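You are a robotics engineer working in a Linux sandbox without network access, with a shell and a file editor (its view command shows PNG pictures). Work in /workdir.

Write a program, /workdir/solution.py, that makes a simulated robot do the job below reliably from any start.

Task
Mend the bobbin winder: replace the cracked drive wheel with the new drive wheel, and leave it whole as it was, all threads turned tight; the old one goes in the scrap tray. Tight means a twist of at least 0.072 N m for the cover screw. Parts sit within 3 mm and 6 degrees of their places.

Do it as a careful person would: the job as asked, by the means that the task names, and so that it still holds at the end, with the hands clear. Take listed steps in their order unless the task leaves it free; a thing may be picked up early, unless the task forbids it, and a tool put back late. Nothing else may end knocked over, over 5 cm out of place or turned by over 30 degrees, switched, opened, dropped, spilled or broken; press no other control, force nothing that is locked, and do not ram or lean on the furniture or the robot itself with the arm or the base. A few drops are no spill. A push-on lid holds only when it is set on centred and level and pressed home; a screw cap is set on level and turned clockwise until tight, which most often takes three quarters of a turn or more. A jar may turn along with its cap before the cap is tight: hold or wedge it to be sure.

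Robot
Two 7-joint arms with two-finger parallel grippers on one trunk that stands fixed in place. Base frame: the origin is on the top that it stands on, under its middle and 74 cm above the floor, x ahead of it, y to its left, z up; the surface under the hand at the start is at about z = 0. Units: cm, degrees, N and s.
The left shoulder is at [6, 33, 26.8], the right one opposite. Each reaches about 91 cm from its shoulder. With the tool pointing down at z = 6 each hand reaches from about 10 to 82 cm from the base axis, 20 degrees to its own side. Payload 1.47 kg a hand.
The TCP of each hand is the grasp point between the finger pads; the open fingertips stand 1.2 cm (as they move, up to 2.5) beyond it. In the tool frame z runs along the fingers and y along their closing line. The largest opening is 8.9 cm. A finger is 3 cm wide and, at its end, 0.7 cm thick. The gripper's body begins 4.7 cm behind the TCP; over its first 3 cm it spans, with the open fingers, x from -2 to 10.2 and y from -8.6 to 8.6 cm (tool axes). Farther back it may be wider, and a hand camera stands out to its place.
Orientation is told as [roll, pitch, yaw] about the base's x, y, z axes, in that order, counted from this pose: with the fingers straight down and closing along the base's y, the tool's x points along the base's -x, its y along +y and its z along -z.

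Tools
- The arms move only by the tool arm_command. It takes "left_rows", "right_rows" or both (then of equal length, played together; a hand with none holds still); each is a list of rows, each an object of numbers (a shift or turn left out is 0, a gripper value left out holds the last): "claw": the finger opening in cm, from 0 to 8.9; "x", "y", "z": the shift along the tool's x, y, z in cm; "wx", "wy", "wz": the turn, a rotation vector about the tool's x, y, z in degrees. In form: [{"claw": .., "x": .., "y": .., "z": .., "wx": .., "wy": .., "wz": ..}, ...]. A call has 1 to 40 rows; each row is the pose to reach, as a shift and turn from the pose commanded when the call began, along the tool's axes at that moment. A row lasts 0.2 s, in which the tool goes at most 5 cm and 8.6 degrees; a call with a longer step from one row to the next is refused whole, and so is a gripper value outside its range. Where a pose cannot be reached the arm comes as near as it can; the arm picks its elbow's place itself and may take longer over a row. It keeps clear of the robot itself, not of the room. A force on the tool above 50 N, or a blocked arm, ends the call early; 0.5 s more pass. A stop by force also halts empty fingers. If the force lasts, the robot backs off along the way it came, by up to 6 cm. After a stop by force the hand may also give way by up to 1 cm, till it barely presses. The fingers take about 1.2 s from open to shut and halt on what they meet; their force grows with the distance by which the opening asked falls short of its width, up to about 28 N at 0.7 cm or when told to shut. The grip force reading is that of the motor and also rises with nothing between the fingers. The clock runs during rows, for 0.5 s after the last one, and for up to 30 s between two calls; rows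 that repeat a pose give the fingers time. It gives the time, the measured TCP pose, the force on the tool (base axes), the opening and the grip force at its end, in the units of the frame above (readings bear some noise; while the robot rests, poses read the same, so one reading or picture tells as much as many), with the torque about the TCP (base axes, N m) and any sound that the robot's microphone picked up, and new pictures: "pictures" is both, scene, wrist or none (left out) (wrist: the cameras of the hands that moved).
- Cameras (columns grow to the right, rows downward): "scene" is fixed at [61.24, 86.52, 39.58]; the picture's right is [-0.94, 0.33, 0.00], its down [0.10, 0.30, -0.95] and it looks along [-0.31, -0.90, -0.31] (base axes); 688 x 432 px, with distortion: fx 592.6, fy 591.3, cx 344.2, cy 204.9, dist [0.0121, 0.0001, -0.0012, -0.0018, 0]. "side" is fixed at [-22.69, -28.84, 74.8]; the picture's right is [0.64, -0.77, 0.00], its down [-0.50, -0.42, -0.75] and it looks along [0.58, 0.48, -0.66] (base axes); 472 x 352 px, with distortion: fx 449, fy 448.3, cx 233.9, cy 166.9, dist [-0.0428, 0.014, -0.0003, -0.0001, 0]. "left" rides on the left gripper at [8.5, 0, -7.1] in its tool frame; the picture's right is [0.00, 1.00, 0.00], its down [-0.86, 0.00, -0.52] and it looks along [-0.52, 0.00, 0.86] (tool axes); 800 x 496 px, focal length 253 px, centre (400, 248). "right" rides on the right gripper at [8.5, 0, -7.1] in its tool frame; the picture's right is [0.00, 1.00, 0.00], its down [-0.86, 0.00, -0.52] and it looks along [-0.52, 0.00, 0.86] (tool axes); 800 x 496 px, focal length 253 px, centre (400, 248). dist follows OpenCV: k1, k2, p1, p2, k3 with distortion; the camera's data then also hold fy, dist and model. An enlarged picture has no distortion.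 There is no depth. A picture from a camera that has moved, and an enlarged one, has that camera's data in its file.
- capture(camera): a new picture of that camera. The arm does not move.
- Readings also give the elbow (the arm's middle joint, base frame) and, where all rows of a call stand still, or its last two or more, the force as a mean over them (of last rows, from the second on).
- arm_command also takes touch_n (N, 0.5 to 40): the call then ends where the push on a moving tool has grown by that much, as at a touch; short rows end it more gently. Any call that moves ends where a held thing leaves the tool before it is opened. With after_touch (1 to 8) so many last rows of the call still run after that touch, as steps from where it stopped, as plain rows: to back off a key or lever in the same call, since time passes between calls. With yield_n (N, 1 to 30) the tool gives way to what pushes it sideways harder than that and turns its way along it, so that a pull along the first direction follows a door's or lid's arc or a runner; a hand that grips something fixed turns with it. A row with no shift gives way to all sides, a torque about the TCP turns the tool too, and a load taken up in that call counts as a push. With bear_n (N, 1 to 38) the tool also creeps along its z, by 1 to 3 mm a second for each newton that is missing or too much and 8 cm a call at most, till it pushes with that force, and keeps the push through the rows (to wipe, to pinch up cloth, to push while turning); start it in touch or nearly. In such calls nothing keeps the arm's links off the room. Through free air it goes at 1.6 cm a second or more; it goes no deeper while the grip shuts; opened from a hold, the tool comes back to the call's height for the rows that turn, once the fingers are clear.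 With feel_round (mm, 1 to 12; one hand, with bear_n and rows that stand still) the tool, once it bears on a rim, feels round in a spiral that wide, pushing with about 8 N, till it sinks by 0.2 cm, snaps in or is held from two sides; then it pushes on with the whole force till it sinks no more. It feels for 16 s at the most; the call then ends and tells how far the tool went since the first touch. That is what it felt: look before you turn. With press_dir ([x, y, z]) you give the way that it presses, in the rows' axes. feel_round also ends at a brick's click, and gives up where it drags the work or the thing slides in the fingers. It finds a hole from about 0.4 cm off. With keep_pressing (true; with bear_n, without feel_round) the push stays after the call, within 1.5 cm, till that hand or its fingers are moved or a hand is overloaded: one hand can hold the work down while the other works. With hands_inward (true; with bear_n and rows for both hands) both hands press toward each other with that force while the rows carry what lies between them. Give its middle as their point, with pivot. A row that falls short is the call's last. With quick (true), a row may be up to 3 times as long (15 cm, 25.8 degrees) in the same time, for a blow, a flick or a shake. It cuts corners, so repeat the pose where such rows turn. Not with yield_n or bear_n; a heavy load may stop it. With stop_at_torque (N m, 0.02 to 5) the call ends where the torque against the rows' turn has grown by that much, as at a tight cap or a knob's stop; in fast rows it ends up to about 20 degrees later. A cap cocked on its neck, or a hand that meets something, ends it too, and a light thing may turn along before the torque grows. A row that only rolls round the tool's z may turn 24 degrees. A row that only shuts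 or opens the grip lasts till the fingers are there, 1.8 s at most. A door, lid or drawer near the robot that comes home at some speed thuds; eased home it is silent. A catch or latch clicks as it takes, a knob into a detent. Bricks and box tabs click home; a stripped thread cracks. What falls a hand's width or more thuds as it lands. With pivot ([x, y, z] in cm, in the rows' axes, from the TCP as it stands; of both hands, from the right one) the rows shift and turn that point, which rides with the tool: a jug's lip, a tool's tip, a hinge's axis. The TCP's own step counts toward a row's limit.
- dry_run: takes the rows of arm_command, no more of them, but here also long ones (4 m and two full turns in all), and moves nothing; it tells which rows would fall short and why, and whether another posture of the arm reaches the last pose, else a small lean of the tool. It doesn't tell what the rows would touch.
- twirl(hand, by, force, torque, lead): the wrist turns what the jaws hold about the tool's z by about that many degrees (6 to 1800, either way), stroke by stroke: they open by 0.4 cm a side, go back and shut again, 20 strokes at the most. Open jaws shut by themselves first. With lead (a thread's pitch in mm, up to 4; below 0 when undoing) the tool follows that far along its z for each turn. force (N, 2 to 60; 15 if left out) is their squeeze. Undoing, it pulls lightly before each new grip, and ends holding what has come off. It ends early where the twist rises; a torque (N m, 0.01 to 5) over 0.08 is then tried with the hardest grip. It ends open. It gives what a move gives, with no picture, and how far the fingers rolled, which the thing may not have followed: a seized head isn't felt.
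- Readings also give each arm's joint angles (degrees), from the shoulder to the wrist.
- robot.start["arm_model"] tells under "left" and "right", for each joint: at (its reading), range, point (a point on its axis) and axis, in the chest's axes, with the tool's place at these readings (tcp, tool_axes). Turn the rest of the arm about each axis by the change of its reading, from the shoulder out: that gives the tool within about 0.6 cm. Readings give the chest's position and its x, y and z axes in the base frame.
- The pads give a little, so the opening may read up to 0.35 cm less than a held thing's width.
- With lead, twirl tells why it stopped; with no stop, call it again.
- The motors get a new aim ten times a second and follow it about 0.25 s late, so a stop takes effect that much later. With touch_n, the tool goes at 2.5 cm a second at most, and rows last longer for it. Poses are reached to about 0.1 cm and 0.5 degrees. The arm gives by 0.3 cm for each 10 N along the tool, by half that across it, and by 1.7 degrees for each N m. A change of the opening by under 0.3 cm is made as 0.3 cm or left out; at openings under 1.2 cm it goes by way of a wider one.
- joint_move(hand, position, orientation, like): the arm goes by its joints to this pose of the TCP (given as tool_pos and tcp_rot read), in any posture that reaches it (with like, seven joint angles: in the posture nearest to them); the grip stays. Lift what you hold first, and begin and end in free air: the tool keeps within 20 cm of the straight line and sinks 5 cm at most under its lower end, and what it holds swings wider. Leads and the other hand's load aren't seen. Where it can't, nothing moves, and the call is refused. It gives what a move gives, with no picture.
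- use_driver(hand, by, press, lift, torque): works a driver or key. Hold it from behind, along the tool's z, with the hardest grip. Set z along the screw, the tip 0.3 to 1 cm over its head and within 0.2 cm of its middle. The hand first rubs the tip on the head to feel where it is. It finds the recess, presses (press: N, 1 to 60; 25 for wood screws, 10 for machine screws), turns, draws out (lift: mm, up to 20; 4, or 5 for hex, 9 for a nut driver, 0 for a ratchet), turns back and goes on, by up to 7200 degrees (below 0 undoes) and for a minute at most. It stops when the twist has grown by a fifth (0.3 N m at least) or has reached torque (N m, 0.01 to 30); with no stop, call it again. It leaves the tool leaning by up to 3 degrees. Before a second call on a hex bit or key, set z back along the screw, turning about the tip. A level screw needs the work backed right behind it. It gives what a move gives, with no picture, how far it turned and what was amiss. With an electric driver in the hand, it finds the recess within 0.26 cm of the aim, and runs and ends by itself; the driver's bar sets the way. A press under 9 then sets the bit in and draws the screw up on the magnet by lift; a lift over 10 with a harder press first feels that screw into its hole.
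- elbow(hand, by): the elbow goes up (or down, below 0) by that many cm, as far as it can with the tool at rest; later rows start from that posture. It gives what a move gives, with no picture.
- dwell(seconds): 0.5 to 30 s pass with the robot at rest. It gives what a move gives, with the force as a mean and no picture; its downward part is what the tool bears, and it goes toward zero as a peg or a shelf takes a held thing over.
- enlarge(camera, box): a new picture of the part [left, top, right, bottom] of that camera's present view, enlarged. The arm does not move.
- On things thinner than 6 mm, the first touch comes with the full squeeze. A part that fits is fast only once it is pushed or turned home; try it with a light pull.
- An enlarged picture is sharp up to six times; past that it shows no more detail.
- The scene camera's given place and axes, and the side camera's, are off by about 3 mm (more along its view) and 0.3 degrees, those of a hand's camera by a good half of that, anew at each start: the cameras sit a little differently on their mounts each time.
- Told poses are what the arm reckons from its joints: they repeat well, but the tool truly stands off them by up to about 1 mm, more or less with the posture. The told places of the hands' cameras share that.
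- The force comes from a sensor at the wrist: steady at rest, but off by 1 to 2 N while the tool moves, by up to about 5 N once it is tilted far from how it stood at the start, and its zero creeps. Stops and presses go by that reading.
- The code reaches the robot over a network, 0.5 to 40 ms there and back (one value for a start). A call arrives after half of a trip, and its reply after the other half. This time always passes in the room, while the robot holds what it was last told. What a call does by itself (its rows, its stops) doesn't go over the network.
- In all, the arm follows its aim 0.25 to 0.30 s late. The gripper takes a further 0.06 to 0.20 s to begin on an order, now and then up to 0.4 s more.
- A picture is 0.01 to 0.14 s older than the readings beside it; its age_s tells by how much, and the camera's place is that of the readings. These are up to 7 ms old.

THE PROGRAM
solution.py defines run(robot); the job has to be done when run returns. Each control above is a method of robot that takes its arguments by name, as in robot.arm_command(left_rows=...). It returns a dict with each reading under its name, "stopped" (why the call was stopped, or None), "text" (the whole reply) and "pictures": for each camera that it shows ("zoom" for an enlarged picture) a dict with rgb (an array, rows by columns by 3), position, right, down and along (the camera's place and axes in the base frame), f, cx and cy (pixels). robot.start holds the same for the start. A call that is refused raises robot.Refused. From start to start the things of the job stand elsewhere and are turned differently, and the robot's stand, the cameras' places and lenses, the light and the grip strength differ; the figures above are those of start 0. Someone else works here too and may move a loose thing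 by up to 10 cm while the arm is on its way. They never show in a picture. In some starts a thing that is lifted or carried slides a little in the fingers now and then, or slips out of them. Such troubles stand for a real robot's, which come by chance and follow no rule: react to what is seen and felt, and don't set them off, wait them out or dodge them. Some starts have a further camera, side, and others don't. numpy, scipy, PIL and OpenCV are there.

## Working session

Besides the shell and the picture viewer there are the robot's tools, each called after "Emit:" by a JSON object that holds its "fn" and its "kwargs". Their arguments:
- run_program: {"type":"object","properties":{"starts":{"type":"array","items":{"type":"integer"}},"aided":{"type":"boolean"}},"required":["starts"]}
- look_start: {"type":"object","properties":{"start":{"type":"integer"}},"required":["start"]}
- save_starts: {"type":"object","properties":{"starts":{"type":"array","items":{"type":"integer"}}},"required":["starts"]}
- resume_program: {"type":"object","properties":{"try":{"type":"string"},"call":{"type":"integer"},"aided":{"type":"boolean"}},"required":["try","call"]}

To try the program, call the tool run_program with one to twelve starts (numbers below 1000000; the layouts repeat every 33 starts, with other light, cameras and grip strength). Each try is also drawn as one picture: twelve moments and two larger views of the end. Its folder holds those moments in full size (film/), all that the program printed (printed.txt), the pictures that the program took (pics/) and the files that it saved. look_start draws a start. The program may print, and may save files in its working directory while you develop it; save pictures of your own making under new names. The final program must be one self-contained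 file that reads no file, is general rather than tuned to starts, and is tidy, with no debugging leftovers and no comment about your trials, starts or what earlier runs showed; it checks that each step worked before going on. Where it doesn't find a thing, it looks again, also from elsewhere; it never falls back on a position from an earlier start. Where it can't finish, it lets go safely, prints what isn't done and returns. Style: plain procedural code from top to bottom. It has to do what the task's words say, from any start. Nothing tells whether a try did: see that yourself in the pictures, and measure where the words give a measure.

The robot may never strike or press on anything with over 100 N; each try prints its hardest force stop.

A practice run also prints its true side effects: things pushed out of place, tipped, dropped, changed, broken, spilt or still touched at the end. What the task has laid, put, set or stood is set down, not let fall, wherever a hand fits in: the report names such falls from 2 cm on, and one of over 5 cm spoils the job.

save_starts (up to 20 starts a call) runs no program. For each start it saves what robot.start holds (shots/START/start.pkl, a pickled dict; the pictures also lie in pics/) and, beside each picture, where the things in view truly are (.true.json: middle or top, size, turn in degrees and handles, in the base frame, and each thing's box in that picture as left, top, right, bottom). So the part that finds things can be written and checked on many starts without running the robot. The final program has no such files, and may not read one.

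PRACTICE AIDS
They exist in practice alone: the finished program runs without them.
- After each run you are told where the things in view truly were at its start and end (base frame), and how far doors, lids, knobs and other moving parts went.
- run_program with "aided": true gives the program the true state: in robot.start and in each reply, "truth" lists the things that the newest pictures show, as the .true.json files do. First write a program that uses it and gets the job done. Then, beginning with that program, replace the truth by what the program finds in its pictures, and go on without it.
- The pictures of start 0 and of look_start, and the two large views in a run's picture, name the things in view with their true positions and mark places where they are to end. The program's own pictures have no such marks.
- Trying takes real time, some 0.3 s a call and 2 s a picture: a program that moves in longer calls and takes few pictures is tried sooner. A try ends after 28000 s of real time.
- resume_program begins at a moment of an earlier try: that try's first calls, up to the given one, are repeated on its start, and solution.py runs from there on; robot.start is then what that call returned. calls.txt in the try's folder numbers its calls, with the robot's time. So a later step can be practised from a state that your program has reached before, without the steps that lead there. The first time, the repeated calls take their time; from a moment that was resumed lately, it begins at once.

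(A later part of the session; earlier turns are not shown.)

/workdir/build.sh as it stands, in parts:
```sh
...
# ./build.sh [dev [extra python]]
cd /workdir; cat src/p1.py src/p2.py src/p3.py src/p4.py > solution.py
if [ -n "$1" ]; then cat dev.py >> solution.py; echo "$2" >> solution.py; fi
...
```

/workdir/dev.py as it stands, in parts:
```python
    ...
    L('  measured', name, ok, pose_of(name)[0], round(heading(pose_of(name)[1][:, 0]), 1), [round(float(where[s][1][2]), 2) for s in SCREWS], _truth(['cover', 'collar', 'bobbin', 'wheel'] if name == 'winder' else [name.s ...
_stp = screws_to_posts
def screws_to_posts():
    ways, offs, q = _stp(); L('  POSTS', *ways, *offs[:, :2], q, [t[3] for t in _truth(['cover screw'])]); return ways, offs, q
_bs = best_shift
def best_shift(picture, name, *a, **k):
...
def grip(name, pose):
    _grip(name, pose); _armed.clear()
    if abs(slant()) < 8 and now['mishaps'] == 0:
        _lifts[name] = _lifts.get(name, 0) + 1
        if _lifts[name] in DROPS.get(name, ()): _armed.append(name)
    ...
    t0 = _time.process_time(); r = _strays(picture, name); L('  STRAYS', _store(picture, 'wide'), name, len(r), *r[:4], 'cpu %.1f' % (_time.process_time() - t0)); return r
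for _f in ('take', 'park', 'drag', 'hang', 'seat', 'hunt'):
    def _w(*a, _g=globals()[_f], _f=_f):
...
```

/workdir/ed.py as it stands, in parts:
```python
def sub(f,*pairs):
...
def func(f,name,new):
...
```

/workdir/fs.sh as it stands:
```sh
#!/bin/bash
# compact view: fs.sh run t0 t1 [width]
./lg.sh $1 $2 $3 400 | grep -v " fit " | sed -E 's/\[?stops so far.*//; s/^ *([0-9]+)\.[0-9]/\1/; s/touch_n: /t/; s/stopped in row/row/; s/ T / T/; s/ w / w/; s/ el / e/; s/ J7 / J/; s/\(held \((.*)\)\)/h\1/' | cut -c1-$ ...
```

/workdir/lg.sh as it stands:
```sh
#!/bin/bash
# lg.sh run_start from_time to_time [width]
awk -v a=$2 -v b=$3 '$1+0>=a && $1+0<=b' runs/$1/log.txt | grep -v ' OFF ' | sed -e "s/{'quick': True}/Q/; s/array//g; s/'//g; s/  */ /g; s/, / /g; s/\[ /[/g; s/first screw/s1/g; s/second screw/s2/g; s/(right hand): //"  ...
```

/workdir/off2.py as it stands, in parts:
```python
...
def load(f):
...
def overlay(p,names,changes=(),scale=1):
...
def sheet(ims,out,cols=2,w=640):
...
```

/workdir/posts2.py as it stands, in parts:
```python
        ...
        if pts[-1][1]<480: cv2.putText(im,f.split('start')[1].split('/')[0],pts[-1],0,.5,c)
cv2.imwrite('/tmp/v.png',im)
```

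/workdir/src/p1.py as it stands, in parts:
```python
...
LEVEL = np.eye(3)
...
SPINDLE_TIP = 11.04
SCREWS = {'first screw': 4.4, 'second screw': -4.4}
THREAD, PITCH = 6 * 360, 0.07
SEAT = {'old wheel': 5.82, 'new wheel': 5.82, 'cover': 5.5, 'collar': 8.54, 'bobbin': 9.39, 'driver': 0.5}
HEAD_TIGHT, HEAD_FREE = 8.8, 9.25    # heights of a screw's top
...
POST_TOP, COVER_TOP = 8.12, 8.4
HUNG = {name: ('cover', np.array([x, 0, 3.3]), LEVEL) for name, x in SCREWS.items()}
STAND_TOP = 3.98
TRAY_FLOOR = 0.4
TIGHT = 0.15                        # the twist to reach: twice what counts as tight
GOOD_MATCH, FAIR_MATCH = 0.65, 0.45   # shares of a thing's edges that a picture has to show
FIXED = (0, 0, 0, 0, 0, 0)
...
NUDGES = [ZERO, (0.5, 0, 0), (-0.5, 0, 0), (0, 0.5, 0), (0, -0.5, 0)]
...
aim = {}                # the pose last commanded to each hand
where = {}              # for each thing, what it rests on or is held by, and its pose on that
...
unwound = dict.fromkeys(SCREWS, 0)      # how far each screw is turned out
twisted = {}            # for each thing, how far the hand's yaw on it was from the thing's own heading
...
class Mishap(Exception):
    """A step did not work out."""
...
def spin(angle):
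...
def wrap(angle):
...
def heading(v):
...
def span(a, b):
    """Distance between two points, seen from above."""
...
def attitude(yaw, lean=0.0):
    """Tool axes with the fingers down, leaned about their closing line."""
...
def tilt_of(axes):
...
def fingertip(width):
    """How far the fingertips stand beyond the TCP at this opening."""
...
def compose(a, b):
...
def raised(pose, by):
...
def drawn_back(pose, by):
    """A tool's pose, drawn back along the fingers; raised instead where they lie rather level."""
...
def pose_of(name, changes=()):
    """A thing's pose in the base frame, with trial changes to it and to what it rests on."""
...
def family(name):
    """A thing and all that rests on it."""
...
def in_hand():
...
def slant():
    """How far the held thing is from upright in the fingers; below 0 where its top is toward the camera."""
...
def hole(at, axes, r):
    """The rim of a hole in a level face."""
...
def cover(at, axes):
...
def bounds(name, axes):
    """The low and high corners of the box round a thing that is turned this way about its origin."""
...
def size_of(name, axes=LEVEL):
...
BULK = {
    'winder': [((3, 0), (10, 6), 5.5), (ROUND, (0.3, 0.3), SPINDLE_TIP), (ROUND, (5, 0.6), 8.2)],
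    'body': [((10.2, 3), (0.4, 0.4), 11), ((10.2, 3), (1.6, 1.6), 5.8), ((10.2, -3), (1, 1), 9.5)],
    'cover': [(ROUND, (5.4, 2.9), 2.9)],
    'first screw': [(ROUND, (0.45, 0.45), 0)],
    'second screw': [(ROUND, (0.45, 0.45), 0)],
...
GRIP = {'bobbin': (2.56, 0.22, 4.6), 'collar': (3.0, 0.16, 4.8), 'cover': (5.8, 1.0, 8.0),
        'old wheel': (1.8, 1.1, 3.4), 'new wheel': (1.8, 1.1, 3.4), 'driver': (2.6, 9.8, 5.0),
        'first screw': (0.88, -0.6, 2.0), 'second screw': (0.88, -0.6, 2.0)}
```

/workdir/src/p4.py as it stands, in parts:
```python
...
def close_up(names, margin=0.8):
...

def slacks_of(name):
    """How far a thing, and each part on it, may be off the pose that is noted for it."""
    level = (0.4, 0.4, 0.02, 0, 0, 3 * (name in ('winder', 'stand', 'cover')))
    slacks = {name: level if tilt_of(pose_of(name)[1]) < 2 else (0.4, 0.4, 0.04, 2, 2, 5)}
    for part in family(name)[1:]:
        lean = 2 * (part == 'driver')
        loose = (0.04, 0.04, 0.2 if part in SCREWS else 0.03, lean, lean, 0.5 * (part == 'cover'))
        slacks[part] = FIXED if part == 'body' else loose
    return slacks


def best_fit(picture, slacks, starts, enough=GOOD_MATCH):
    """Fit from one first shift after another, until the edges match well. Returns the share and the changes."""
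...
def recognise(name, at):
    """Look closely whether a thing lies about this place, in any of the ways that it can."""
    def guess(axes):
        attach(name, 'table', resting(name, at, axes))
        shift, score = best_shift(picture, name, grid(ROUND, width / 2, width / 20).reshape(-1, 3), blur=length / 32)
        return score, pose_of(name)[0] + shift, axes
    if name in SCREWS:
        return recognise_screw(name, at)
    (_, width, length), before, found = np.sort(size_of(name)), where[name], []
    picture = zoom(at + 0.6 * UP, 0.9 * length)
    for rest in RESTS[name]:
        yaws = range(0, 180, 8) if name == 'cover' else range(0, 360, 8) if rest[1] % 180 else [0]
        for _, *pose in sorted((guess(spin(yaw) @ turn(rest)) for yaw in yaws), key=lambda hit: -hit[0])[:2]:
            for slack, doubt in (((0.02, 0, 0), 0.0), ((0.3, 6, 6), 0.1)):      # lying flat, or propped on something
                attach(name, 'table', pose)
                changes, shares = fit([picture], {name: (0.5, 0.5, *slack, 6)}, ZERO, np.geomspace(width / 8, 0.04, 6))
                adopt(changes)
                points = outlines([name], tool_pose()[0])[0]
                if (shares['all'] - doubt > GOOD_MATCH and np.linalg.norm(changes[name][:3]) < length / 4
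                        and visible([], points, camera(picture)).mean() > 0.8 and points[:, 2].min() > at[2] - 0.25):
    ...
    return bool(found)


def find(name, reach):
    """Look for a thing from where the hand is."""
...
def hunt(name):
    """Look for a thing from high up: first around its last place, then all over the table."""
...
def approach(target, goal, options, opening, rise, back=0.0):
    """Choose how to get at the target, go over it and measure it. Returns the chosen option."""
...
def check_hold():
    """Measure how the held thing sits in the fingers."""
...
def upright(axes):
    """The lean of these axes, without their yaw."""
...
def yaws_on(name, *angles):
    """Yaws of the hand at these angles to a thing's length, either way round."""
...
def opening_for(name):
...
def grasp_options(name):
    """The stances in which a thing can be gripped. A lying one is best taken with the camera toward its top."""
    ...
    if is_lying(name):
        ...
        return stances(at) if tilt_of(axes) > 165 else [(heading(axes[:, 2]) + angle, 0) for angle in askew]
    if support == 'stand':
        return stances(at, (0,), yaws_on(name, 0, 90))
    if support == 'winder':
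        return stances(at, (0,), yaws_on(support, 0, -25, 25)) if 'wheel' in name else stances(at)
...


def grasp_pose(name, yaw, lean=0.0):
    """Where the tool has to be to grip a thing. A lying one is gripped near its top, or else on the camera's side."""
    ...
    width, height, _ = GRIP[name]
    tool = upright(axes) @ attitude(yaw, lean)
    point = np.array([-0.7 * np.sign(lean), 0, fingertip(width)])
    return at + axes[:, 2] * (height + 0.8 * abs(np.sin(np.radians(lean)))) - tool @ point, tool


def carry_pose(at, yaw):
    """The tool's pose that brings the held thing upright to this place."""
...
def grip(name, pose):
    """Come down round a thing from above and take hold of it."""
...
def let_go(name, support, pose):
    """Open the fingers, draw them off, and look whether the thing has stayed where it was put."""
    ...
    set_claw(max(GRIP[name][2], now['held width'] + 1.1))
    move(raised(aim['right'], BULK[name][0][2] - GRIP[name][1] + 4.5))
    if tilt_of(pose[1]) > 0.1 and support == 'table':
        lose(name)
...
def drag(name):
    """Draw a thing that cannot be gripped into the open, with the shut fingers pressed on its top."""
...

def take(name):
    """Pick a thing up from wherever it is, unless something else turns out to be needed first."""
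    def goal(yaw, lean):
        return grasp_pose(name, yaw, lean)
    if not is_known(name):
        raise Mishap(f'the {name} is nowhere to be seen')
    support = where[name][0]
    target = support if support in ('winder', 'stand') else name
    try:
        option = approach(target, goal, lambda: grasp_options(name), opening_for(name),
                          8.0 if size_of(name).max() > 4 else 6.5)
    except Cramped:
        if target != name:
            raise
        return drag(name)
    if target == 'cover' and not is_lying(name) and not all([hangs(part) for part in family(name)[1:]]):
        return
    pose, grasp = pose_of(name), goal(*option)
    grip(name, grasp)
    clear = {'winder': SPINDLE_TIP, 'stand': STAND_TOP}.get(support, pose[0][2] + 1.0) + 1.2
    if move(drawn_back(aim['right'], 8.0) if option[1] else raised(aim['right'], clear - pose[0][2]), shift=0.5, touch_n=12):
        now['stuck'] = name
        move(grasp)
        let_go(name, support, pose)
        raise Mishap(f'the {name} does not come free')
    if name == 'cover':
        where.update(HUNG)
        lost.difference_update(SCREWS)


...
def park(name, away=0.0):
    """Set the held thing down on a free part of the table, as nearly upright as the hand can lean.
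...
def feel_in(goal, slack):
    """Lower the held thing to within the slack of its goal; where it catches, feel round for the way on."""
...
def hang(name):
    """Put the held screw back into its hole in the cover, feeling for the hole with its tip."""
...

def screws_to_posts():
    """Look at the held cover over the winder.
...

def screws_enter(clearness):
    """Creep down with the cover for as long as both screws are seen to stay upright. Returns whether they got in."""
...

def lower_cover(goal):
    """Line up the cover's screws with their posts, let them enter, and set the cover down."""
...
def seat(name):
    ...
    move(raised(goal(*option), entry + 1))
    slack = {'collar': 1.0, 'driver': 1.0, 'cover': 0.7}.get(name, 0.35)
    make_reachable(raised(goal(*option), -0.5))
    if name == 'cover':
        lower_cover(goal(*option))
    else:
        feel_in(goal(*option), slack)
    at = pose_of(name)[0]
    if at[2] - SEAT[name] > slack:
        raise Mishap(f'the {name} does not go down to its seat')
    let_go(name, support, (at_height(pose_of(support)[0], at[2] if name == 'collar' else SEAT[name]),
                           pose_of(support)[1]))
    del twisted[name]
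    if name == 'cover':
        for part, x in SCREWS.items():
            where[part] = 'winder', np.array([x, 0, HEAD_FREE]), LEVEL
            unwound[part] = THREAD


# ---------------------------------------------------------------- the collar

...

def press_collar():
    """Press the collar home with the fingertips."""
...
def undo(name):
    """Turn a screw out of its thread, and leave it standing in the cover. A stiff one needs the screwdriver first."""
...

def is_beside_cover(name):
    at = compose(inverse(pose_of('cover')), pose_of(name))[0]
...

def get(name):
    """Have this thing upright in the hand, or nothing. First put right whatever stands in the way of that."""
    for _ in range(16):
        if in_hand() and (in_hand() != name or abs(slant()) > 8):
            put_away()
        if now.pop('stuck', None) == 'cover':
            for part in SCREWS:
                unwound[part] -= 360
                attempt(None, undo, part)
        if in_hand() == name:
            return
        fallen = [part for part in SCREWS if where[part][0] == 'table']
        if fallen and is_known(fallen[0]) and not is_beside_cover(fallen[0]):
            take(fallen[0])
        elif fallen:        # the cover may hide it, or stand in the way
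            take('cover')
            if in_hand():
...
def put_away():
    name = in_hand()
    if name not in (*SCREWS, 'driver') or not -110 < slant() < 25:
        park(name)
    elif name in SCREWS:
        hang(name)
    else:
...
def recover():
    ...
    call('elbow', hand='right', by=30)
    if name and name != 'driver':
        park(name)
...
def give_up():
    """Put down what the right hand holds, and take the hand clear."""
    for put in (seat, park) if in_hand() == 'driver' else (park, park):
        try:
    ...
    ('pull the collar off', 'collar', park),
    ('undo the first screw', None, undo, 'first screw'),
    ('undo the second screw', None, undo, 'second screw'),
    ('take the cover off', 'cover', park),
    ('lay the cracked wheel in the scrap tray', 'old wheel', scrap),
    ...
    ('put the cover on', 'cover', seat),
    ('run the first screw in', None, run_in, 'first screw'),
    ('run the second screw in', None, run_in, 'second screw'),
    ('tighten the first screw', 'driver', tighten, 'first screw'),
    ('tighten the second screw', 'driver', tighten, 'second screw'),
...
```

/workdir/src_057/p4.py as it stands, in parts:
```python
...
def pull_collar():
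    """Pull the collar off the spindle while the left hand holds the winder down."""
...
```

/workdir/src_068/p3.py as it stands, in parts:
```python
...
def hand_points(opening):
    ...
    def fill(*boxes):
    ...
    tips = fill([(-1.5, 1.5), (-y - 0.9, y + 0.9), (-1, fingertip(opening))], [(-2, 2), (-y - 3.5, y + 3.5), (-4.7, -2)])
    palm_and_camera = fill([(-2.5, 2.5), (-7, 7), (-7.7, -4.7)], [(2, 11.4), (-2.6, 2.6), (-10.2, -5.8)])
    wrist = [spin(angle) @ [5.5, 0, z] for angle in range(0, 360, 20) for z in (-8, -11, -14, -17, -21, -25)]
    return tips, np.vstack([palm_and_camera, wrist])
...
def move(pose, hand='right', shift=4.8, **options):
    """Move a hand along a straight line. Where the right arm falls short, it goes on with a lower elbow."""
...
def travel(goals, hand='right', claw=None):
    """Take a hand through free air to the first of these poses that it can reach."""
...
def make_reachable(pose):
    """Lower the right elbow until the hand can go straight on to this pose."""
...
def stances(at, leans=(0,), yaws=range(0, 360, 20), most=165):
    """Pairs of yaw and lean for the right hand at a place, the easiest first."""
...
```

```bash
cd /workdir
python3 - <<'E'
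from ed import *
sub('src/p1.py',"""HUNG = {name: ('cover', np.array([x, 0, 3.3]), LEVEL) for name, x in SCREWS.items()}
STAND_TOP = 3.98
""","""STAND_TOP = 3.98
HOLDERS = [('stand', (-3.5, 0, 4.9)), ('stand', (-6, 0, 4.9)), ('collar', (0, 0, 1.6))]     # where a screw's top can wait
SCREW_LEAN = -13                    # keeps the hand clear of the screwdriver in its stand
""","(0.88, -0.6, 2.0), 'second screw': (0.88, -0.6, 2.0)","(0.88, -0.8, 2.0), 'second screw': (0.88, -0.8, 2.0)")
sub('src/p3.py',"fill([(-2.5, 2.5), (-7, 7), (-7.7, -4.7)]","fill([(-2, 2.5), (-7, 7), (-7.7, -4.7)]","[5.5, 0, z] for angle in range(0, 360, 20) for z in (-8, -11","[5.6, 0, z] for angle in range(0, 360, 20) for z in (-8.4, -11")
f='src/p4.py'
for n in ('hangs','screws_to_posts','screws_enter','is_beside_cover'): func(f,n,'')
func(f,'slacks_of','''
def slacks_of(name):
    """How far a thing, and each part on it, may be off the pose that is noted for it."""
    level = (0.4, 0.4, 0.02, 0, 0, 3 * (name in ('winder', 'stand', 'cover')))
    slacks = {name: level if tilt_of(pose_of(name)[1]) < 2 else (0.4, 0.4, 0.04, 2, 2, 5)}
    for part in family(name)[1:]:
        lean = 0 if name == 'winder' else 2 if part == 'driver' else 6
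        slacks[part] = FIXED if part == 'body' else (0.04, 0.04, 0.02, lean, lean, 0.7 * (part == 'cover'))
    return slacks
''')
sub(f,"""    if support == 'stand':
        return stances(at, (0,), yaws_on(name, 0, 90))
""","""    if name in SCREWS:
        return stances(at, (SCREW_LEAN,), yaws_on(support, *range(0, 180, 15)))
    if support == 'stand':
        return stances(at, (0,), yaws_on(name, 0, 90))
""","""    tool = upright(axes) @ attitude(yaw, lean)
    point = np.array([-0.7 * np.sign(lean), 0, fingertip(width)])
    return at + axes[:, 2] * (height + 0.8 * abs(np.sin(np.radians(lean)))) - tool @ point, tool
""","""    tool, aside = attitude(yaw, lean) if name in SCREWS else upright(axes) @ attitude(yaw, lean), min(0.7, 0.4 * width)
    point = np.array([-aside * np.sign(lean), 0, fingertip(width)])
    return at + axes[:, 2] * (height + (1.5 - aside) * abs(np.sin(np.radians(lean)))) - tool @ point, tool
""","move(raised(aim['right'], BULK[name][0][2] - GRIP[name][1] + 4.5))","move(drawn_back(aim['right'], BULK[name][0][2] - GRIP[name][1] + 4.5))")
func(f,'take','''
def take(name):
    """Pick a thing up from wherever it is, or draw it to where it can be picked up."""
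    def goal(yaw, lean):
        return grasp_pose(name, yaw, lean)
    if name in lost and not (find(name, 16) or hunt(name)):
        raise Mishap(f'the {name} is nowhere to be seen')
    support = where[name][0]
    target = name if support in ('table', 'tray') else support
    try:
        option = approach(target, goal, lambda: grasp_options(name), opening_for(name),
                          8.0 if size_of(name).max() > 4 else 6.5)
    except Cramped:
        if target != name:
            raise
        return drag(name)
    pose, grasp = pose_of(name), goal(*option)
    foot = pose[0][2] + bounds(name, pose[1])[0][2]
    rise = {'winder': SPINDLE_TIP, 'stand': STAND_TOP}.get(support, foot + 1.0) + 1.2 - foot
    grip(name, grasp)
    if (name in SCREWS or not option[1]) and move(raised(aim['right'], rise), shift=0.4, touch_n=12):
        move(grasp)
        let_go(name, support, pose)
        if name in SCREWS:
            unwound[name] -= 360
        raise Mishap(f'the {name} does not come free')
    if option[1]:
        move(drawn_back(aim['right'], 8.0), shift=1.5)
''')
func(f,'hang','''
def insert(name, support, place):
    """Stand the held screw in a hole, so that its top comes to this place on the support."""
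    def top():
        return compose(pose_of(support), (np.array(place), LEVEL))

    def goal(yaw, _):
        return carry_pose(top()[0], yaw)

    def options():
        return stances(top()[0], (0,), yaws_on(support, *range(0, 180, 15)))
    target = 'winder' if support == 'cover' else support
    option = approach(target, goal, options, GRIP[name][2], 7.0, max(0, -0.08 * slant()))
    travel([drawn_back(raised(goal(*option), 1.2), 2.0)])
    check_hold()
    move(raised(goal(*option), 1.3))
    feel_in(goal(*option), 0.25)
    if pose_of(name)[0][2] > top()[0][2] + 0.3:
        raise Mishap(f'the {name} does not go into its hole')
    let_go(name, target, top())


def stow(name):
    """Stand the held screw in a spare hole."""
    taken = [where[other] for other in SCREWS]
    for support, place in HOLDERS:
        if not any(other == support and span(at, place) < 1 for other, at, _ in taken):
            try:
                return insert(name, support, place)
            except Cramped:
                continue
    raise Mishap(f'the hand cannot get at a spare hole for the {name}')


def put_in(name):
    """Stand the held screw on its thread, through the cover."""
    insert(name, 'cover', (SCREWS[name] * np.sign(where['cover'][2][0, 0]), 0, HEAD_FREE - SEAT['cover']))
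    unwound[name] = THREAD
''')
func(f,'lower_cover','''
def line_up_cover():
    """Turn the held cover on its seat until its holes are over the posts."""
    slacks = {'winder': (0.2, 0.2, 0.1, 0.5, 0.5, 1), 'body': FIXED, 'cover': (0.1, 0.05, 0.03, 0.3, 0.7, 0.5)}
    for count in range(8):
        share, changes = best_fit(close_up(['cover']), slacks, 0.4 * np.array(NUDGES), 0.9)
        winder_yaw, cover_yaw = (heading(pose_of(name, changes)[1][:, 0]) for name in ('winder', 'cover'))
        swing = wrap(2 * (winder_yaw - cover_yaw)) / 2
        if share > FAIR_MATCH and abs(swing) < 0.4 + 0.1 * count:
            return
        move((aim['right'][0], spin(np.clip(swing, -2, 2)) @ aim['right'][1]))
    raise Mishap('the cover does not line up with the posts')
''')
sub(f,"""    slack = {'collar': 1.0, 'driver': 1.0, 'cover': 0.7}.get(name, 0.35)
    make_reachable(raised(goal(*option), -0.5))
    if name == 'cover':
        lower_cover(goal(*option))
    else:
        feel_in(goal(*option), slack)
    at = pose_of(name)[0]
    if at[2] - SEAT[name] > slack:
        raise Mishap(f'the {name} does not go down to its seat')
""","""    slack = {'collar': 1.0, 'driver': 1.0, 'cover': 0.25}.get(name, 0.35)
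    make_reachable(raised(goal(*option), -0.5))
    feel_in(goal(*option), slack)
    at = pose_of(name)[0]
    if at[2] - SEAT[name] > slack:
        raise Mishap(f'the {name} does not go down to its seat')
    if name == 'cover':
        line_up_cover()
""","""    del twisted[name]
    if name == 'cover':
        for part, x in SCREWS.items():
            where[part] = 'winder', np.array([x, 0, HEAD_FREE]), LEVEL
            unwound[part] = THREAD
""","""    del twisted[name]
""")
func(f,'get','''
def get(name):
    """Have this thing upright in the hand, or nothing."""
    for _ in range(12):
        if in_hand() and (in_hand() != name or abs(slant()) > (30 if name in SCREWS else 8)):
            put_away()
        if in_hand() == name:
            return
        if name in SCREWS and where[name][0] == 'winder' and unwound[name] < THREAD:
            undo(name)
        elif name == 'collar' and where[name][0] == 'winder':
            pull_collar()
        else:
            take(name)
    raise Mishap(f'cannot get a good hold of the {name}')
''')
sub(f,"""not -110 < slant() < 25:
        park(name)
    elif name in SCREWS:
        hang(name)""","""not -110 < slant() < 30:
        park(name)
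    elif name in SCREWS:
        stow(name)""","if name and name != 'driver':","if name not in (None, 'driver', *SCREWS):",
"for put in (seat, park) if in_hand() == 'driver' else (park, park):","for put in (seat if in_hand() == 'driver' else stow if in_hand() in SCREWS else park, park):",
"""    ('undo the first screw', None, undo, 'first screw'),
    ('undo the second screw', None, undo, 'second screw'),
""","""    ('take the first screw out', 'first screw', stow),
    ('take the second screw out', 'second screw', stow),
""","""    ('run the first screw in', None, run_in, 'first screw'),
    ('run the second screw in', None, run_in, 'second screw'),
""","""    ('put the second screw in', 'second screw', put_in),
    ('put the first screw in', 'first screw', put_in),
    ('run the first screw in', None, run_in, 'first screw'),
    ('run the second screw in', None, run_in, 'second screw'),
""")
# collar back to the tested form
import re
old=open('src_057/p4.py').read(); new=open(f).read()
a='# ---------------------------------------------------------------- the collar'; b='def press_collar'
new=new[:new.index(a)]+old[old.index(a):old.index(b)]+new[new.index(b):]
open(f,'w').write(new); print(old[old.index(a):old.index(b)])
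s=open('dev.py').read()
i=s.index('_stp = screws'); j=s.index('_bs = best'); s=s[:i]+s[j:]
s=s.replace("'drag', 'hang', 'seat'","'drag', 'insert', 'seat'").replace("if abs(slant()) < 8 and now","if abs(slant()) < 28 and now")
open('dev.py','w').write(s)
E
./build.sh dev; python3 -m pyflakes solution.py 2>/dev/null | head
```

```text
# ---------------------------------------------------------------- the collar

def way_to_hold(angle, yaw):
    """Poses of the leaning left hand, from beside the winder till its shut fingers are on the cover."""
    at, axes = pose_of('winder')
    tool = attitude(yaw, -45)
    hold = at + axes @ spin(angle) @ [4.3, 0, 8.4] - tool @ [1.5, 0, fingertip(0)]
    return [(hold + spin(yaw) @ [-back, 0, up], tool) for back, up in ((8, 5), (4, 3.5), (0, 1.5), (0, 0))]


def pull_plans():
    """Ways for the left hand to hold the winder down that leave the right hand room to pull.

    Each is the left hand's way, the right hand's stance, and where the right hand waits meanwhile.
    """
    at, axes = pose_of('winder')
    holds = [(angle, veer, heading(axes[:, 0]) + angle + veer + 180)
             for angle in (28, -28, 152, -152) for veer in (0, -20, 20, -40, 40, -55, 55)]

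    def effort(hold):
        _, veer, yaw = hold
        return abs(abs(roll_at('left', at, yaw)) - 135) + 0.5 * abs(roll_at('right', at, yaw + 180)) + 1.2 * abs(veer)
    for angle, _, yaw in sorted(holds, key=effort):
        way = way_to_hold(angle, yaw)
        left = all(has_room(pose, 0, 'winder') for pose in way) and route('left', way[0], way[1:])
        for stance in stances(at, (0,), yaw + np.arange(140, 221, 10)) if left else ():
            pose = grasp_pose('collar', *stance)
            left_tips = (carried(hand_points(0)[0], way[3:]) - pose[0]) @ pose[1]
            right = (box_distance(left_tips, ROUND, (1.5, 3.3)).min() > 0.45 and has_room(pose, 4.8, 'winder')
                     and route('right', raised(pose, 10), [pose]))
            if right and reachable(('left', left + way[1:]), ('right', right + [pose])):
                yield way, stance, aim['right']
            elif right and reachable(('right', right), ('left', left + way[1:]), ('right', [pose])):
                yield way, stance, right[-1]


def pull_collar():
    """Pull the collar off the spindle while the left hand holds the winder down."""
    def goal(yaw, lean):
        return grasp_pose('collar', yaw, lean)
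    if now['mishaps']:
        approach('winder', goal, lambda: grasp_options('collar'), GRIP['collar'][2], 8.0)
    azimuth = heading(pose_of('winder')[0] - BASE['right'])
    travel(lookout(azimuth - aside, 36, 0, 28) for aside in (60, 45, 30))
    way, stance, waiting = pick(pull_plans(), 'the left hand cannot get at the winder to hold it down')
    travel([waiting], claw=GRIP['collar'][2])
    travel(way[:1], 'left')
    try:
        if play('left', steps(aim['left'], way[1:3])):
            raise Mishap('the left hand was stopped on its way to the winder')
        if not press('left', 30) or np.linalg.norm(tool_pose('left')[0] - way[3][0]) > 0.8:
            raise Mishap('the left hand does not bear on the cover')
        grip('collar', goal(*approach('winder', goal, lambda: [stance], GRIP['collar'][2], 10.0)))
        move(raised(aim['right'], 3.8), shift=0.25)
        if pose_of('collar')[0][2] < SPINDLE_TIP:
            raise Mishap('the collar does not come off')
        move(raised(aim['right'], 6))
    finally:
        move(raised(tool_pose('left'), 2.0), 'left')
        play('left', steps(aim['left'], way[1::-1]))
    travel([waiting])
    rest_left()



1866 solution.py
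```

Emit:
{"fn": "run_program", "kwargs": {"starts": [100,112,120,105], "aided": true}}

```text
start 100: the program ran to its end; ended at 809 s after 602 calls; force stops 0; side effects: none; picture: runs/073_start100/film.png
truly, at the start (base frame, cm): bobbin winder middle [31.4, -21.0, 5.5], turned -55.0 degrees; new drive wheel middle [36.6, -41.3, 1.1], turned -156.0 degrees; wheel cover middle [29.7, -18.5, 6.9], turned -55.0 degrees; bobbin middle [29.7, -18.5, 10.0], turned -55.0 degrees; cover screw middle [27.2, -14.9, 8.0], turned -55.0 degrees; cover screw middle [32.2, -22.1, 8.0], turned -55.0 degrees; bobbin collar middle [29.7, -18.5, 9.0], turned -55.0 degrees; scrap top [11.2, -7.8, 0.4], turned -83.0 degrees; cross screwdriver middle [53.9, -33.4, 7.8], turned -48.0 degrees; leaflet middle [57.1, -1.5, 13.3], turned -51.0 degrees; scrap tray middle [11.2, -7.8, 1.1], turned -83.0 degrees
truly, at the end (base frame, cm): bobbin winder middle [31.4, -21.0, 5.5], turned -55.0 degrees; new drive wheel middle [29.7, -18.6, 6.9], turned -165.0 degrees; wheel cover middle [29.6, -18.5, 6.9], turned 125.0 degrees; bobbin middle [29.7, -18.5, 10.0], turned -47.0 degrees; cover screw middle [27.2, -14.9, 8.0], turned 36.0 degrees; cover screw middle [32.2, -22.1, 8.0], turned -54.0 degrees; bobbin collar middle [29.7, -18.5, 9.0], turned -12.0 degrees; cracked drive wheel middle [11.5, -7.7, 1.5], turned -76.0 degrees; scrap top [11.2, -7.8, 0.4], turned -83.0 degrees; cross screwdriver middle [53.7, -33.6, 7.8], turned -47.0 degrees; scrap tray middle [11.2, -7.8, 1.1], turned -83.0 degrees; leaflet middle [57.1, -1.5, 13.3], turned -51.0 degrees
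Trying again: the fingers do not get down round the cover.
  t 413.4 step 9
The bobbin winder is mended.
t 808.7 cpu 85

start 112: the program ran to its end; ended at 581 s after 538 calls; force stops 0; side effects: none; picture: runs/073_start112/film.png
truly, at the start (base frame, cm): bobbin winder middle [22.1, -15.9, 5.5], turned -83.0 degrees; wheel cover middle [21.8, -12.9, 6.9], turned -83.0 degrees; bobbin middle [21.8, -12.9, 10.0], turned -83.0 degrees; cover screw middle [21.2, -8.5, 8.0], turned -83.0 degrees; cover screw middle [22.3, -17.3, 8.0], turned -83.0 degrees; bobbin collar middle [21.8, -12.9, 9.0], turned -83.0 degrees; scrap top [13.0, 2.7, 0.4], turned -66.0 degrees; cross screwdriver middle [25.2, -40.6, 7.8], turned -85.0 degrees; leaflet middle [45.0, -25.6, 13.3], turned -96.0 degrees; scrap tray middle [13.0, 2.7, 1.1], turned -66.0 degrees
truly, at the end (base frame, cm): bobbin winder middle [22.2, -15.8, 5.5], turned -83.0 degrees; new drive wheel middle [21.8, -12.8, 6.9], turned -95.0 degrees; wheel cover middle [21.7, -12.9, 7.0], turned -86.0 degrees; bobbin middle [27.8, 4.2, 0.6], turned -62.0 degrees; cover screw middle [21.2, -8.5, 8.5], turned 21.0 degrees; cover screw middle [33.8, 12.1, 0.8], turned 170.0 degrees; bobbin collar middle [32.8, -7.9, 0.5], turned 3.0 degrees; cracked drive wheel middle [12.9, 2.6, 1.5], turned -75.0 degrees; scrap top [13.0, 2.8, 0.4], turned -66.0 degrees; scrap tray middle [13.0, 2.8, 1.1], turned -66.0 degrees; leaflet middle [45.0, -25.6, 13.3], turned -96.0 degrees
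Trying again: the first screw has not stayed where it was put.
  t 475.7 step 11
Trying again: cannot see how the first screw sits in the fingers.
  t 493.5 step 11
Trying again: the first screw has not stayed where it was put.
  t 506.3 step 11
Trying again: the first screw has not stayed where it was put.
  t 530.9 step 11
Trying again: cannot see how the first screw sits in the fingers.
  t 548.9 step 11
Also, cannot see how the first screw sits in the fingers.
Stopped: cannot see how the first screw sits in the fingers. Not done: put the first screw in; run the first screw in; run the second screw in; tighten the first screw; tighten the second screw; put the screwdriver back; put the collar on; press the collar home; put the bobbin on.
t 580.8 cpu 45

start 120: the program ran to its end; ended at 806 s after 622 calls; force stops 0; side effects: none; picture: runs/073_start120/film.png
truly, at the start (base frame, cm): bobbin winder middle [25.3, -22.8, 5.5], turned -128.0 degrees; new drive wheel middle [13.9, -39.6, 1.1], turned 129.0 degrees; wheel cover middle [27.1, -20.4, 6.9], turned -128.0 degrees; bobbin middle [27.1, -20.4, 10.0], turned -128.0 degrees; cover screw middle [29.8, -16.9, 8.0], turned -128.0 degrees; cover screw middle [24.4, -23.9, 8.0], turned -128.0 degrees; bobbin collar middle [27.1, -20.4, 9.0], turned -128.0 degrees; scrap top [20.7, 0.0, 0.4], turned -59.0 degrees; cross screwdriver middle [24.1, -46.7, 7.8], turned -91.0 degrees; leaflet middle [50.2, -20.3, 13.3], turned -99.0 degrees; scrap tray middle [20.7, 0.0, 1.1], turned -59.0 degrees
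truly, at the end (base frame, cm): bobbin winder middle [25.1, -22.8, 5.5], turned -127.0 degrees; new drive wheel middle [26.9, -20.4, 6.9], turned -143.0 degrees; wheel cover middle [27.0, -20.5, 6.9], turned 52.0 degrees; bobbin middle [27.0, -20.5, 10.0], turned -114.0 degrees; cover screw middle [29.6, -16.9, 8.0], turned -81.0 degrees; cover screw middle [24.3, -23.9, 8.0], turned -21.0 degrees; bobbin collar middle [26.9, -20.4, 9.0], turned -4.0 degrees; cracked drive wheel middle [20.5, 0.0, 1.5], turned -97.0 degrees; scrap top [20.7, 0.0, 0.4], turned -59.0 degrees; leaflet middle [50.2, -20.3, 13.3], turned -99.0 degrees; cross screwdriver middle [24.1, -46.9, 7.8], turned -87.0 degrees; scrap tray middle [20.7, 0.0, 1.1], turned -59.0 degrees
Trying again: the fingers do not get down round the cover.
  t 422.4 step 9
The bobbin winder is mended.
t 805.9 cpu 75

start 105: the program ran to its end; ended at 821 s after 634 calls; force stops 0; side effects: none; picture: runs/073_start105/film.png
truly, at the start (base frame, cm): bobbin winder middle [31.5, -20.8, 5.5], turned -6.0 degrees; new drive wheel middle [36.5, -39.7, 1.1], turned -48.0 degrees; wheel cover middle [28.5, -20.5, 6.9], turned -6.0 degrees; bobbin middle [28.5, -20.5, 10.0], turned -6.0 degrees; cover screw middle [24.1, -20.0, 8.0], turned -6.0 degrees; cover screw middle [32.9, -21.0, 8.0], turned -6.0 degrees; bobbin collar middle [28.5, -20.5, 9.0], turned -6.0 degrees; scrap top [31.4, 3.1, 0.4], turned -20.0 degrees; leaflet middle [58.2, 4.4, 13.3], turned -38.0 degrees; cross screwdriver middle [59.7, -30.0, 7.8], turned -39.0 degrees; scrap tray middle [31.4, 3.1, 1.1], turned -20.0 degrees
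truly, at the end (base frame, cm): bobbin winder middle [31.4, -20.9, 5.5], turned -6.0 degrees; new drive wheel middle [28.5, -20.6, 6.9], turned -9.0 degrees; wheel cover middle [28.4, -20.6, 6.9], turned -6.0 degrees; bobbin middle [28.5, -20.5, 10.0], turned 6.0 degrees; cover screw middle [24.1, -20.1, 8.0], turned 55.0 degrees; cover screw middle [32.8, -21.0, 8.0], turned 62.0 degrees; bobbin collar middle [28.5, -20.5, 9.0], turned 51.0 degrees; cracked drive wheel middle [31.4, 3.0, 1.5], turned 35.0 degrees; scrap top [31.4, 3.1, 0.4], turned -20.0 degrees; scrap tray middle [31.4, 3.1, 1.1], turned -20.0 degrees; cross screwdriver middle [59.6, -29.8, 7.8], turned -39.0 degrees; leaflet middle [58.2, 4.4, 13.3], turned -38.0 degrees
Trying again: the first screw is not tight yet.
  t 691.2 step 14
Trying again: the first screw is not tight yet.
  t 717.4 step 14
The bobbin winder is mended.
t 821.0 cpu 59
```

```bash
cd /workdir && cat > ins.sh <<'E'
#!/bin/bash
# screw insertions: z of held top after each feel move
for r in "$@"; do ./fs.sh $r 0 9999 400 | awk -v r=$r '/ > insert/{on=1; printf "\n%s %s %s %s:", r,$1,$5,$6; next} / > |STEP/{on=0} on&&/\{t4\}|feel_round/{ match($0,/h\[[^]]*\]/); split(substr($0,RSTART+2,RLENGTH-3),a," "); match($0,/F \[[^]]*\]/); printf " %s%s %s", (/feel_round/?"R":""), a[3], substr($0,RSTART+2,RLENGTH-2)} on&&/MISHAP/{printf " MISHAP"; on=0}'; done; echo
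E
chmod +x ins.sh; ./ins.sh 073_start100 073_start112 073_start120 073_start105 | cut -c1-260; ./fs.sh 073_start100 405 414 200 | tail -8;  ./fs.sh 073_start112 410 476 250 | grep -v measured| cut -c1-210 | tail -22
```

```text
073_start100 217 s1 stand: 4.98 [0.0 0.1 0.8]
073_start100 328 s2 stand: 4.93 [0.4 0.1 1.2]
073_start100 475 s2 cover: 9.33 [0.3 -0.1 1.0]
073_start100 496 s1 cover: 10.02 [0.3 0.0 0.8] R9.41 [0.4 0.3 1.1]
073_start112 198 s1 stand: 4.89 [0.6 0.5 0.4]
073_start112 308 s2 stand: 4.94 [0.7 0.2 0.9]
073_start112 438 s2 cover: 9.69 [0.0 0.7 -0.4] R9.27 [0.3 0.4 0.1]
073_start112 466 s1 cover: 9.45 [0.7 0.5 0.6] MISHAP
073_start112 491 s1 cover: MISHAP
073_start112 497 s1 cover: 9.2 [0.3 1.2 0.4] MISHAP
073_start112 522 s1 cover: 9.2 [0.1 0.7 0.5] MISHAP
073_start112 546 s1 cover: MISHAP
073_start112 553 s1 cover:
073_start112 556 s1 stand:
073_start120 217 s1 stand: 4.96 [0.1 0.2 0.4]
073_start120 325 s2 stand: 4.92 [0.6 0.1 0.1]
073_start120 472 s2 cover: 9.72 [0.6 0.1 0.1] R9.28 [-0.1 0.1 0.2]
073_start120 500 s1 cover: 9.65 [0.1 0.0 -0.4] R9.45 [1.2 -0.7 -0.1]
073_start105 209 s1 stand: 4.94 [0.0 0.2 0.6]
073_start105 321 s2 stand: 4.91 [-0.3 -0.2 1.1]
073_start105 438 s2 cover: 9.41 [-0.4 -0.2 0.9]
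073_start105 459 s1 cover: 9.65 [-1.0 -0.6 0.7] R9.33 [-0.5 -0.4 1.1]
406 #286 > take cover 
409 #289 r 11 Q [25.79 10.5 11.18] [0.1 -0.1 -99.9] F [0.4 -0.1 0.3] T0.0 w8.05 e54 J-2 
409 #290 measured cover True [25.86 10.52 0.02] -99.8 [4.9 4.9] [(eel cover [25.9 10.5 1.5] -100.0 0) (ver screw [49.8 -29.0 4.1] 90.0 0) (ver screw [51.6 -30.9 4.1] 137.0 21)]
411 #292 r 1 Q [25.8 10.51 8.16] [0.1 -0.1 -99.9] F [0.6 0.0 0.3] T0.0 w8.05 e53 J2 
411 #294 r 1 [25.86 10.49 5.67] [0.0 0.0 -99.9] F [0.6 0.5 0.4] T0.0 w8.05 e52 J4 
413 #295 r 6 {t5} [25.88 10.57 4.43] [-0.3 0.2 -99.9] F [0.8 0.0 1.8] T-0.01 w8.05 e51 J6 row 5 TOUCH 
413 #295 MISHAP <run_path>.Mishap: the fingers do not get down round the cover
413 #297 truth [(in winder [31.4 -21.0 5.5] -55.0 0) (ive wheel [29.7 -18.6 6.9] -165.0 0) (eel cover [20.0 12.3 1.5] -100.0 0) (bobbin [41.7 -10.6 0.6] -53.0 0) (ver screw [49.8 -29.0 4.1] 90.0 0) (v
443 #361 r 1 [21.37 -8.44 12.39] [0.9 -13.1 -113.1] F [0.5 0.4 -0.3] T-0.01 w0.87 e56 J-11 h[21.36 -8.59 10.48] 
445 #362 r 8 {t4} [21.37 -8.42 11.6] [0.9 -13.1 -113.1] F [0.0 0.7 -0.4] T0.0 w0.87 e56 J-11 h[21.36 -8.57 9.69] row 7 TOUCH 
452 #364 r 1 [21.21 -8.31 11.18] [2.0 -13.1 -113.0] F [0.5 0.5 -0.6] T0.01 w2.0 e56 J-9 
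453 #365 r 2 [21.55 -7.08 16.4] [2.0 -13.0 -113.1] F [0.6 0.6 -0.6] T0.0 w2.0 e56 J-10 
453 #366 STEP s1 put_in ()
453 #366 > take s1 
457 #369 r 13 Q [25.09 -35.46 13.17] [-0.2 -13.1 -100.0] F [0.6 0.6 -0.7] T-0.01 w2.0 e48 J-58 
459 #372 r 6 Q [24.94 -36.1 10.46] [-0.2 -13.1 -100.0] F [0.5 0.6 -0.2] T0.0 w2.0 e49 J-58 
460 #374 r 1 [24.86 -36.63 8.04] [-0.2 -13.1 -100.0] F [0.4 0.7 -0.4] T0.01 w2.0 e50 J-58 
461 #375 r 3 {t5} [24.85 -36.93 6.85] [-0.1 -13.1 -100.0] F [0.6 0.5 -0.3] T-0.01 w2.0 e51 J-57 
462 #376 r 1 [24.86 -36.93 6.86] [-0.1 -13.1 -100.0] F [0.6 0.6 -0.4] T0.01 w0.92 e51 J-57 
464 #377 r 5 {t12} [24.82 -36.87 8.75] [-0.1 -13.1 -100.0] F [0.7 0.6 -0.4] T0.0 w0.92 e50 J-59 h[24.72 -37.06 6.79] 
466 #378 r 6 [25.15 -35.15 16.55] [0.1 -13.0 -100.1] F [0.7 0.7 -0.4] T0.0 w0.92 e47 J-59 h[25.06 -35.34 14.59] 
466 #378 > insert s1 cover (np.float64(4.4) 0 3.75) 14
468 #381 r 9 Q [23.86 -16.03 17.98] [-2.3 -14.3 -127.4] F [0.8 0.6 0.7] T0.02 w0.87 e55 J-14 h[23.6  -16.14 16.03] 
469 #384 r 1 Q [22.97 -16.78 14.35] [-2.3 -14.3 -127.4] F [0.9 0.8 0.2] T0.01 w0.87 e55 J-14 h[22.71 -16.89 12.4 ] 
471 #386 r 1 [22.63 -17.11 12.38] [-1.6 -14.0 -127.6] F [0.9 0.8 0.2] T0.01 w0.87 e55 J-14 h[22.37 -17.27 10.51] 
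473 #387 r 8 {t4} [22.65 -17.13 11.32] [-1.7 -14.1 -127.6] F [0.7 0.5 0.6] T0.01 w0.87 e55 J-13 h[22.38 -17.29 9.45] row 7 TOUCH 
474 #388 r 1 [22.65 -17.13 11.31] [-1.7 -14.1 -127.6] F [0.7 0.6 0.5] T0.01 w2.0 e55 J-13 
475 #389 r 2 [23.52 -16.19 16.5] [-1.6 -13.8 -127.5] F [0.6 0.8 0.1] T0.01 w2.0 e55 J-14 
475 #390 MISHAP <run_path>.Mishap: the s1 has not stayed where it was put
475 #392 truth [(in winder [22.2 -15.8 5.5] -83.0 0) (ive wheel [21.8 -12.8 6.9] -95.0 0) (eel cover [21.7 -12.9 7.0] -85.0 0) (bobbin [27.8 4.2 0.6] -62.0 0) (ver screw [21.2 -8.5 8.5] 21.0 0) (ver screw [22.5
```

```bash
cd /workdir && ./lg.sh 073_start112 405 440 330 | grep -E "fit|t4|touch_n: 4|feel_r| r 1 \[" | sed 's/(body[^)]*))//' | cut -c1-250 | head -16; ./lg.sh 073_start112 475 500 600 | grep -E "fit|truth|measured" | sed -E 's/\((in winder|ive wheel|bobbin|in collar|crap tray|leaflet) [^)]*\)//g' | cut -c1-200 | head -24; python3 - <<'E'
from off2 import *
fs=[f for f in sorted(glob.glob('runs/073_start112/*first_screw.pkl'))][2:8]; ims=[]
for f in fs:
    p=load(f); im=overlay(p,['first screw']); cv2.putText(im,f[-20:],(5,20),0,.6,(0,0,255),2); ims.append(im)
sheet(ims,'/tmp/v.png',3,600)
E
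```

```text
 405.2 #324 r 1 [39.83 8.08 5.66] [0.1 -0.1 -120.0] F [0.2 0.8 -0.2] T 0.0 w 8.0 el 51 J7 -10 
 408.9 #326 r 1 [39.73 8.07 3.13] [0.1 -0.1 -119.9] F [-0.2 0.5 -0.1] T 0.02 w 5.8 el 50 J7 -9 
 414.4 #331 fit 035_winder [0. 0. 0.] {winder: 0.92 new wheel: 0.98 body: 0.83 all: 0.94 count: 272.0} (winder ([0.03 0.01 -0.01 -0.  -0.  -0.06])) (new wheel ([-0.03 0.02 -0. ]))
 416.3 #334 fit 036_cover [0. 0. 0.] {cover: 0.9 all: 0.9 count: 156.0} (cover ([-0.  -0.01 -0.01 -0.07 -0.16 0.04]))
 416.3 #334 fit 036_cover [0. 0. 0.] {cover: 0.91 all: 0.91 count: 159.0} (cover ([-0.  -0.01 -0.01 -0.07 -0.17 0.04]))
 417.4 #335 r 1 [21.78 -13.0 15.13] [0.1 0.2 -82.9] F [-0.4 -0.1 -0.9] T 0.01 w 5.8 el 53 J7 -47 (held ([21.77 -12.98 12.01])) 
 424.9 #337 r 35 {touch_n: 4} [21.81 -12.96 8.62] [0.1 0.1 -83.0] F [-0.1 0.0 0.8] T 0.01 w 5.8 el 55 J7 -47 (held ([21.8  -12.94 5.5 ])) stopped in row 35 TOUCH 
 424.9 #338 fit 037_winder [0. 0. 0.] {winder: 0.91 body: 0.97 cover: 0.95 all: 0.94 count: 235.0} (winder ([-0.  -0.07 -0.01 -0.09 -0.03 0.09])) (cover ([-0.02 0.01 -0.01 -0.01 -0.05 -0.07]))
 426.6 #339 r 1 [21.81 -12.95 8.62] [0.1 0.1 -83.0] F [0.0 0.3 -0.2] T 0.01 w 8.05 el 55 J7 -47 
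 427.5 #341 fit 038_cover [0. 0. 0.] {cover: 0.95 all: 0.95 count: 173.0} (cover ([0.1  0.01 -0.02 -0.04 0.07 -0.09]))
 430.4 #345 fit 039_stand [0. 0. 0.] {stand: 0.93 driver: 0.57 s1: 0.52 s2: 0.75 all: 0.76 count: 302.0} (stand ([-0.01 0.05 -0.  -0.  -0.  0.12])) (driver ([-0.  -0.  0.  -0.05 -0.09 0. ])) (s1 ([-0.  -0.01 0.  1.22 0.79 0. ])) (s2 ([0.02 -0.02 0.01
 432.4 #349 r 1 [24.84 -34.32 7.96] [-0.1 -13.2 -130.0] F [0.7 0.2 0.0] T 0.0 w 2.0 el 53 J7 -32 
 434.9 #351 r 1 [24.68 -34.58 6.87] [-0.1 -13.2 -130.1] F [0.8 0.2 0.0] T 0.0 w 0.87 el 54 J7 -31 
 475.7 #390 fit 046_first_screw [0. 0. 0.] {s1: 0.22 all: 0.22 count: 18.0} (s1 ([0.09 0.12 0.01 -0.07 -0.04 0. ]))
 475.7 #390 fit 046_first_screw [0.5 0. 0. ] {s1: 0.28 all: 0.28 count: 23.0} (s1 ([0.15 0.09 0.01 0.03 -0.14 0. ]))
 475.7 #390 fit 046_first_screw [-0.5 0. 0. ] {s1: 0.37 all: 0.37 count: 31.0} (s1 ([-0.42 0.02 -0.08 0.03 0.19 0. ]))
 475.7 #390 fit 046_first_screw [0. 0.5 0. ] {s1: 0.28 all: 0.28 count: 23.0} (s1 ([0.09 0.32 -0.01 -0.03 -0.39 0. ]))
 475.7 #390 fit 046_first_screw [0. -0.5 0. ] {s1: 0.24 all: 0.24 count: 20.0} (s1 ([0.1  -0.05 0.01 0.25 0.53 -0. ]))
 475.7 #392 truth [  (eel cover [21.7 -12.9 7.0] -85.0 0)  (ver screw [21.2 -8.5 8.5] 21.0 0) (ver screw [22.5 -16.9 8.7] 109.0 68)    (rewdriver [25.2 -40.6 7.8] -85.0 1) ]
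 482.1 #400 fit 047_winder [0. 0. 0.] {winder: 0.94 new wheel: 0.0 body: 0.82 cover: 0.85 s1: 0.33 s2: 0.92 all: 0.78 count: 334.0} (winder ([-0.02 0.03 -0.01 -0.  -0.  -0.72])) (cover ([0.04 -0.08 0.
 482.1 #400 measured winder True [21.76 -12.8 -0.01] -83.4 [9.23 9.25] [  (eel cover [21.7 -12.9 7.0] -85.0 0)  (ver screw [21.2 -8.5 8.5] 21.0 0) (ver screw [22.5 -16.9 8.7] 109.0 68)  ]
 492.4 #413 fit 048_winder [0. 0. 0.] {winder: 0.9 new wheel: 0.0 body: 0.69 cover: 0.92 s2: 0.9 all: 0.88 count: 337.0} (winder ([0.02 -0.01 -0.01 0.  -0.  0.37])) (cover ([-0.01 -0.04 0.  0.  -0.  -
 492.4 #413 measured winder True [21.78 -12.81 -0.02] -83.0 [1.99 9.25] [  (eel cover [21.7 -12.9 7.0] -85.0 0)  (ver screw [21.2 -8.5 8.5] 21.0 0) (ver screw [23.3 -15.8 15.5] 121.0 68)  ]
 493.5 #416 fit 049_first_screw [0. 0. 0.] {s1: 0.41 all: 0.41 count: 38.0} (s1 ([-0.05 -0.04 -0.06 0.41 4.16 -0. ]))
 493.5 #416 fit 049_first_screw [0. 0. -0.15] {s1: 0.38 all: 0.38 count: 35.0} (s1 ([-0.05 -0.04 -0.06 0.52 4.19 -0. ]))
 493.5 #416 fit 049_first_screw [0. 0. 0.15] {s1: 0.31 all: 0.31 count: 28.0} (s1 ([0.03 0.01 0.03 0.84 -3.42 -0. ]))
 493.5 #416 fit 049_first_screw [0. 0. -0.3] {s1: 0.42 all: 0.42 count: 39.0} (s1 ([-0.05 -0.04 -0.06 0.65 4.18 -0. ]))
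 493.5 #416 fit 049_first_screw [0. 0. 0.3] {s1: 0.34 all: 0.34 count: 32.0} (s1 ([0.03 -0.04 0.03 -0.06 -3.23 0. ]))
 493.5 #416 fit 049_first_screw [0.2 0. 0. ] {s1: 0.38 all: 0.38 count: 36.0} (s1 ([0.04 0.03 0.03 0.13 -3.74 -0. ]))
 493.5 #416 fit 049_first_screw [0.2 0. -0.15] {s1: 0.31 all: 0.31 count: 28.0} (s1 ([0.03 0.01 0.04 0.9  -3.73 -0. ]))
 493.5 #416 fit 049_first_screw [0.2 0. 0.15] {s1: 0.35 all: 0.35 count: 32.0} (s1 ([0.04 -0.  0.04 0.37 -4.23 -0. ]))
 493.5 #416 fit 049_first_screw [0.2 0. -0.3] {s1: 0.4 all: 0.4 count: 39.0} (s1 ([-0.04 -0.05 -0.06 0.24 4.15 -0. ]))
 493.5 #416 fit 049_first_screw [0.2 0. 0.3] {s1: 0.3 all: 0.3 count: 27.0} (s1 ([0.03 0.01 0.04 0.78 -3.62 -0. ]))
 493.5 #416 fit 049_first_screw [-0.2 0. 0. ] {s1: 0.4 all: 0.4 count: 37.0} (s1 ([-0.05 -0.04 -0.06 0.39 4.19 -0. ]))
 493.5 #416 fit 049_first_screw [-0.2 0. -0.15] {s1: 0.37 all: 0.37 count: 34.0} (s1 ([-0.04 -0.05 -0.06 0.11 3.97 -0. ]))
 493.5 #416 fit 049_first_screw [-0.2 0. 0.15] {s1: 0.38 all: 0.38 count: 35.0} (s1 ([-0.04 -0.05 -0.06 0.16 3.87 -0. ]))
 493.5 #416 fit 049_first_screw [-0.2 0. -0.3] {s1: 0.42 all: 0.42 count: 39.0} (s1 ([-0.08 -0.04 -0.06 -1.11 -3.09 0. ]))
```

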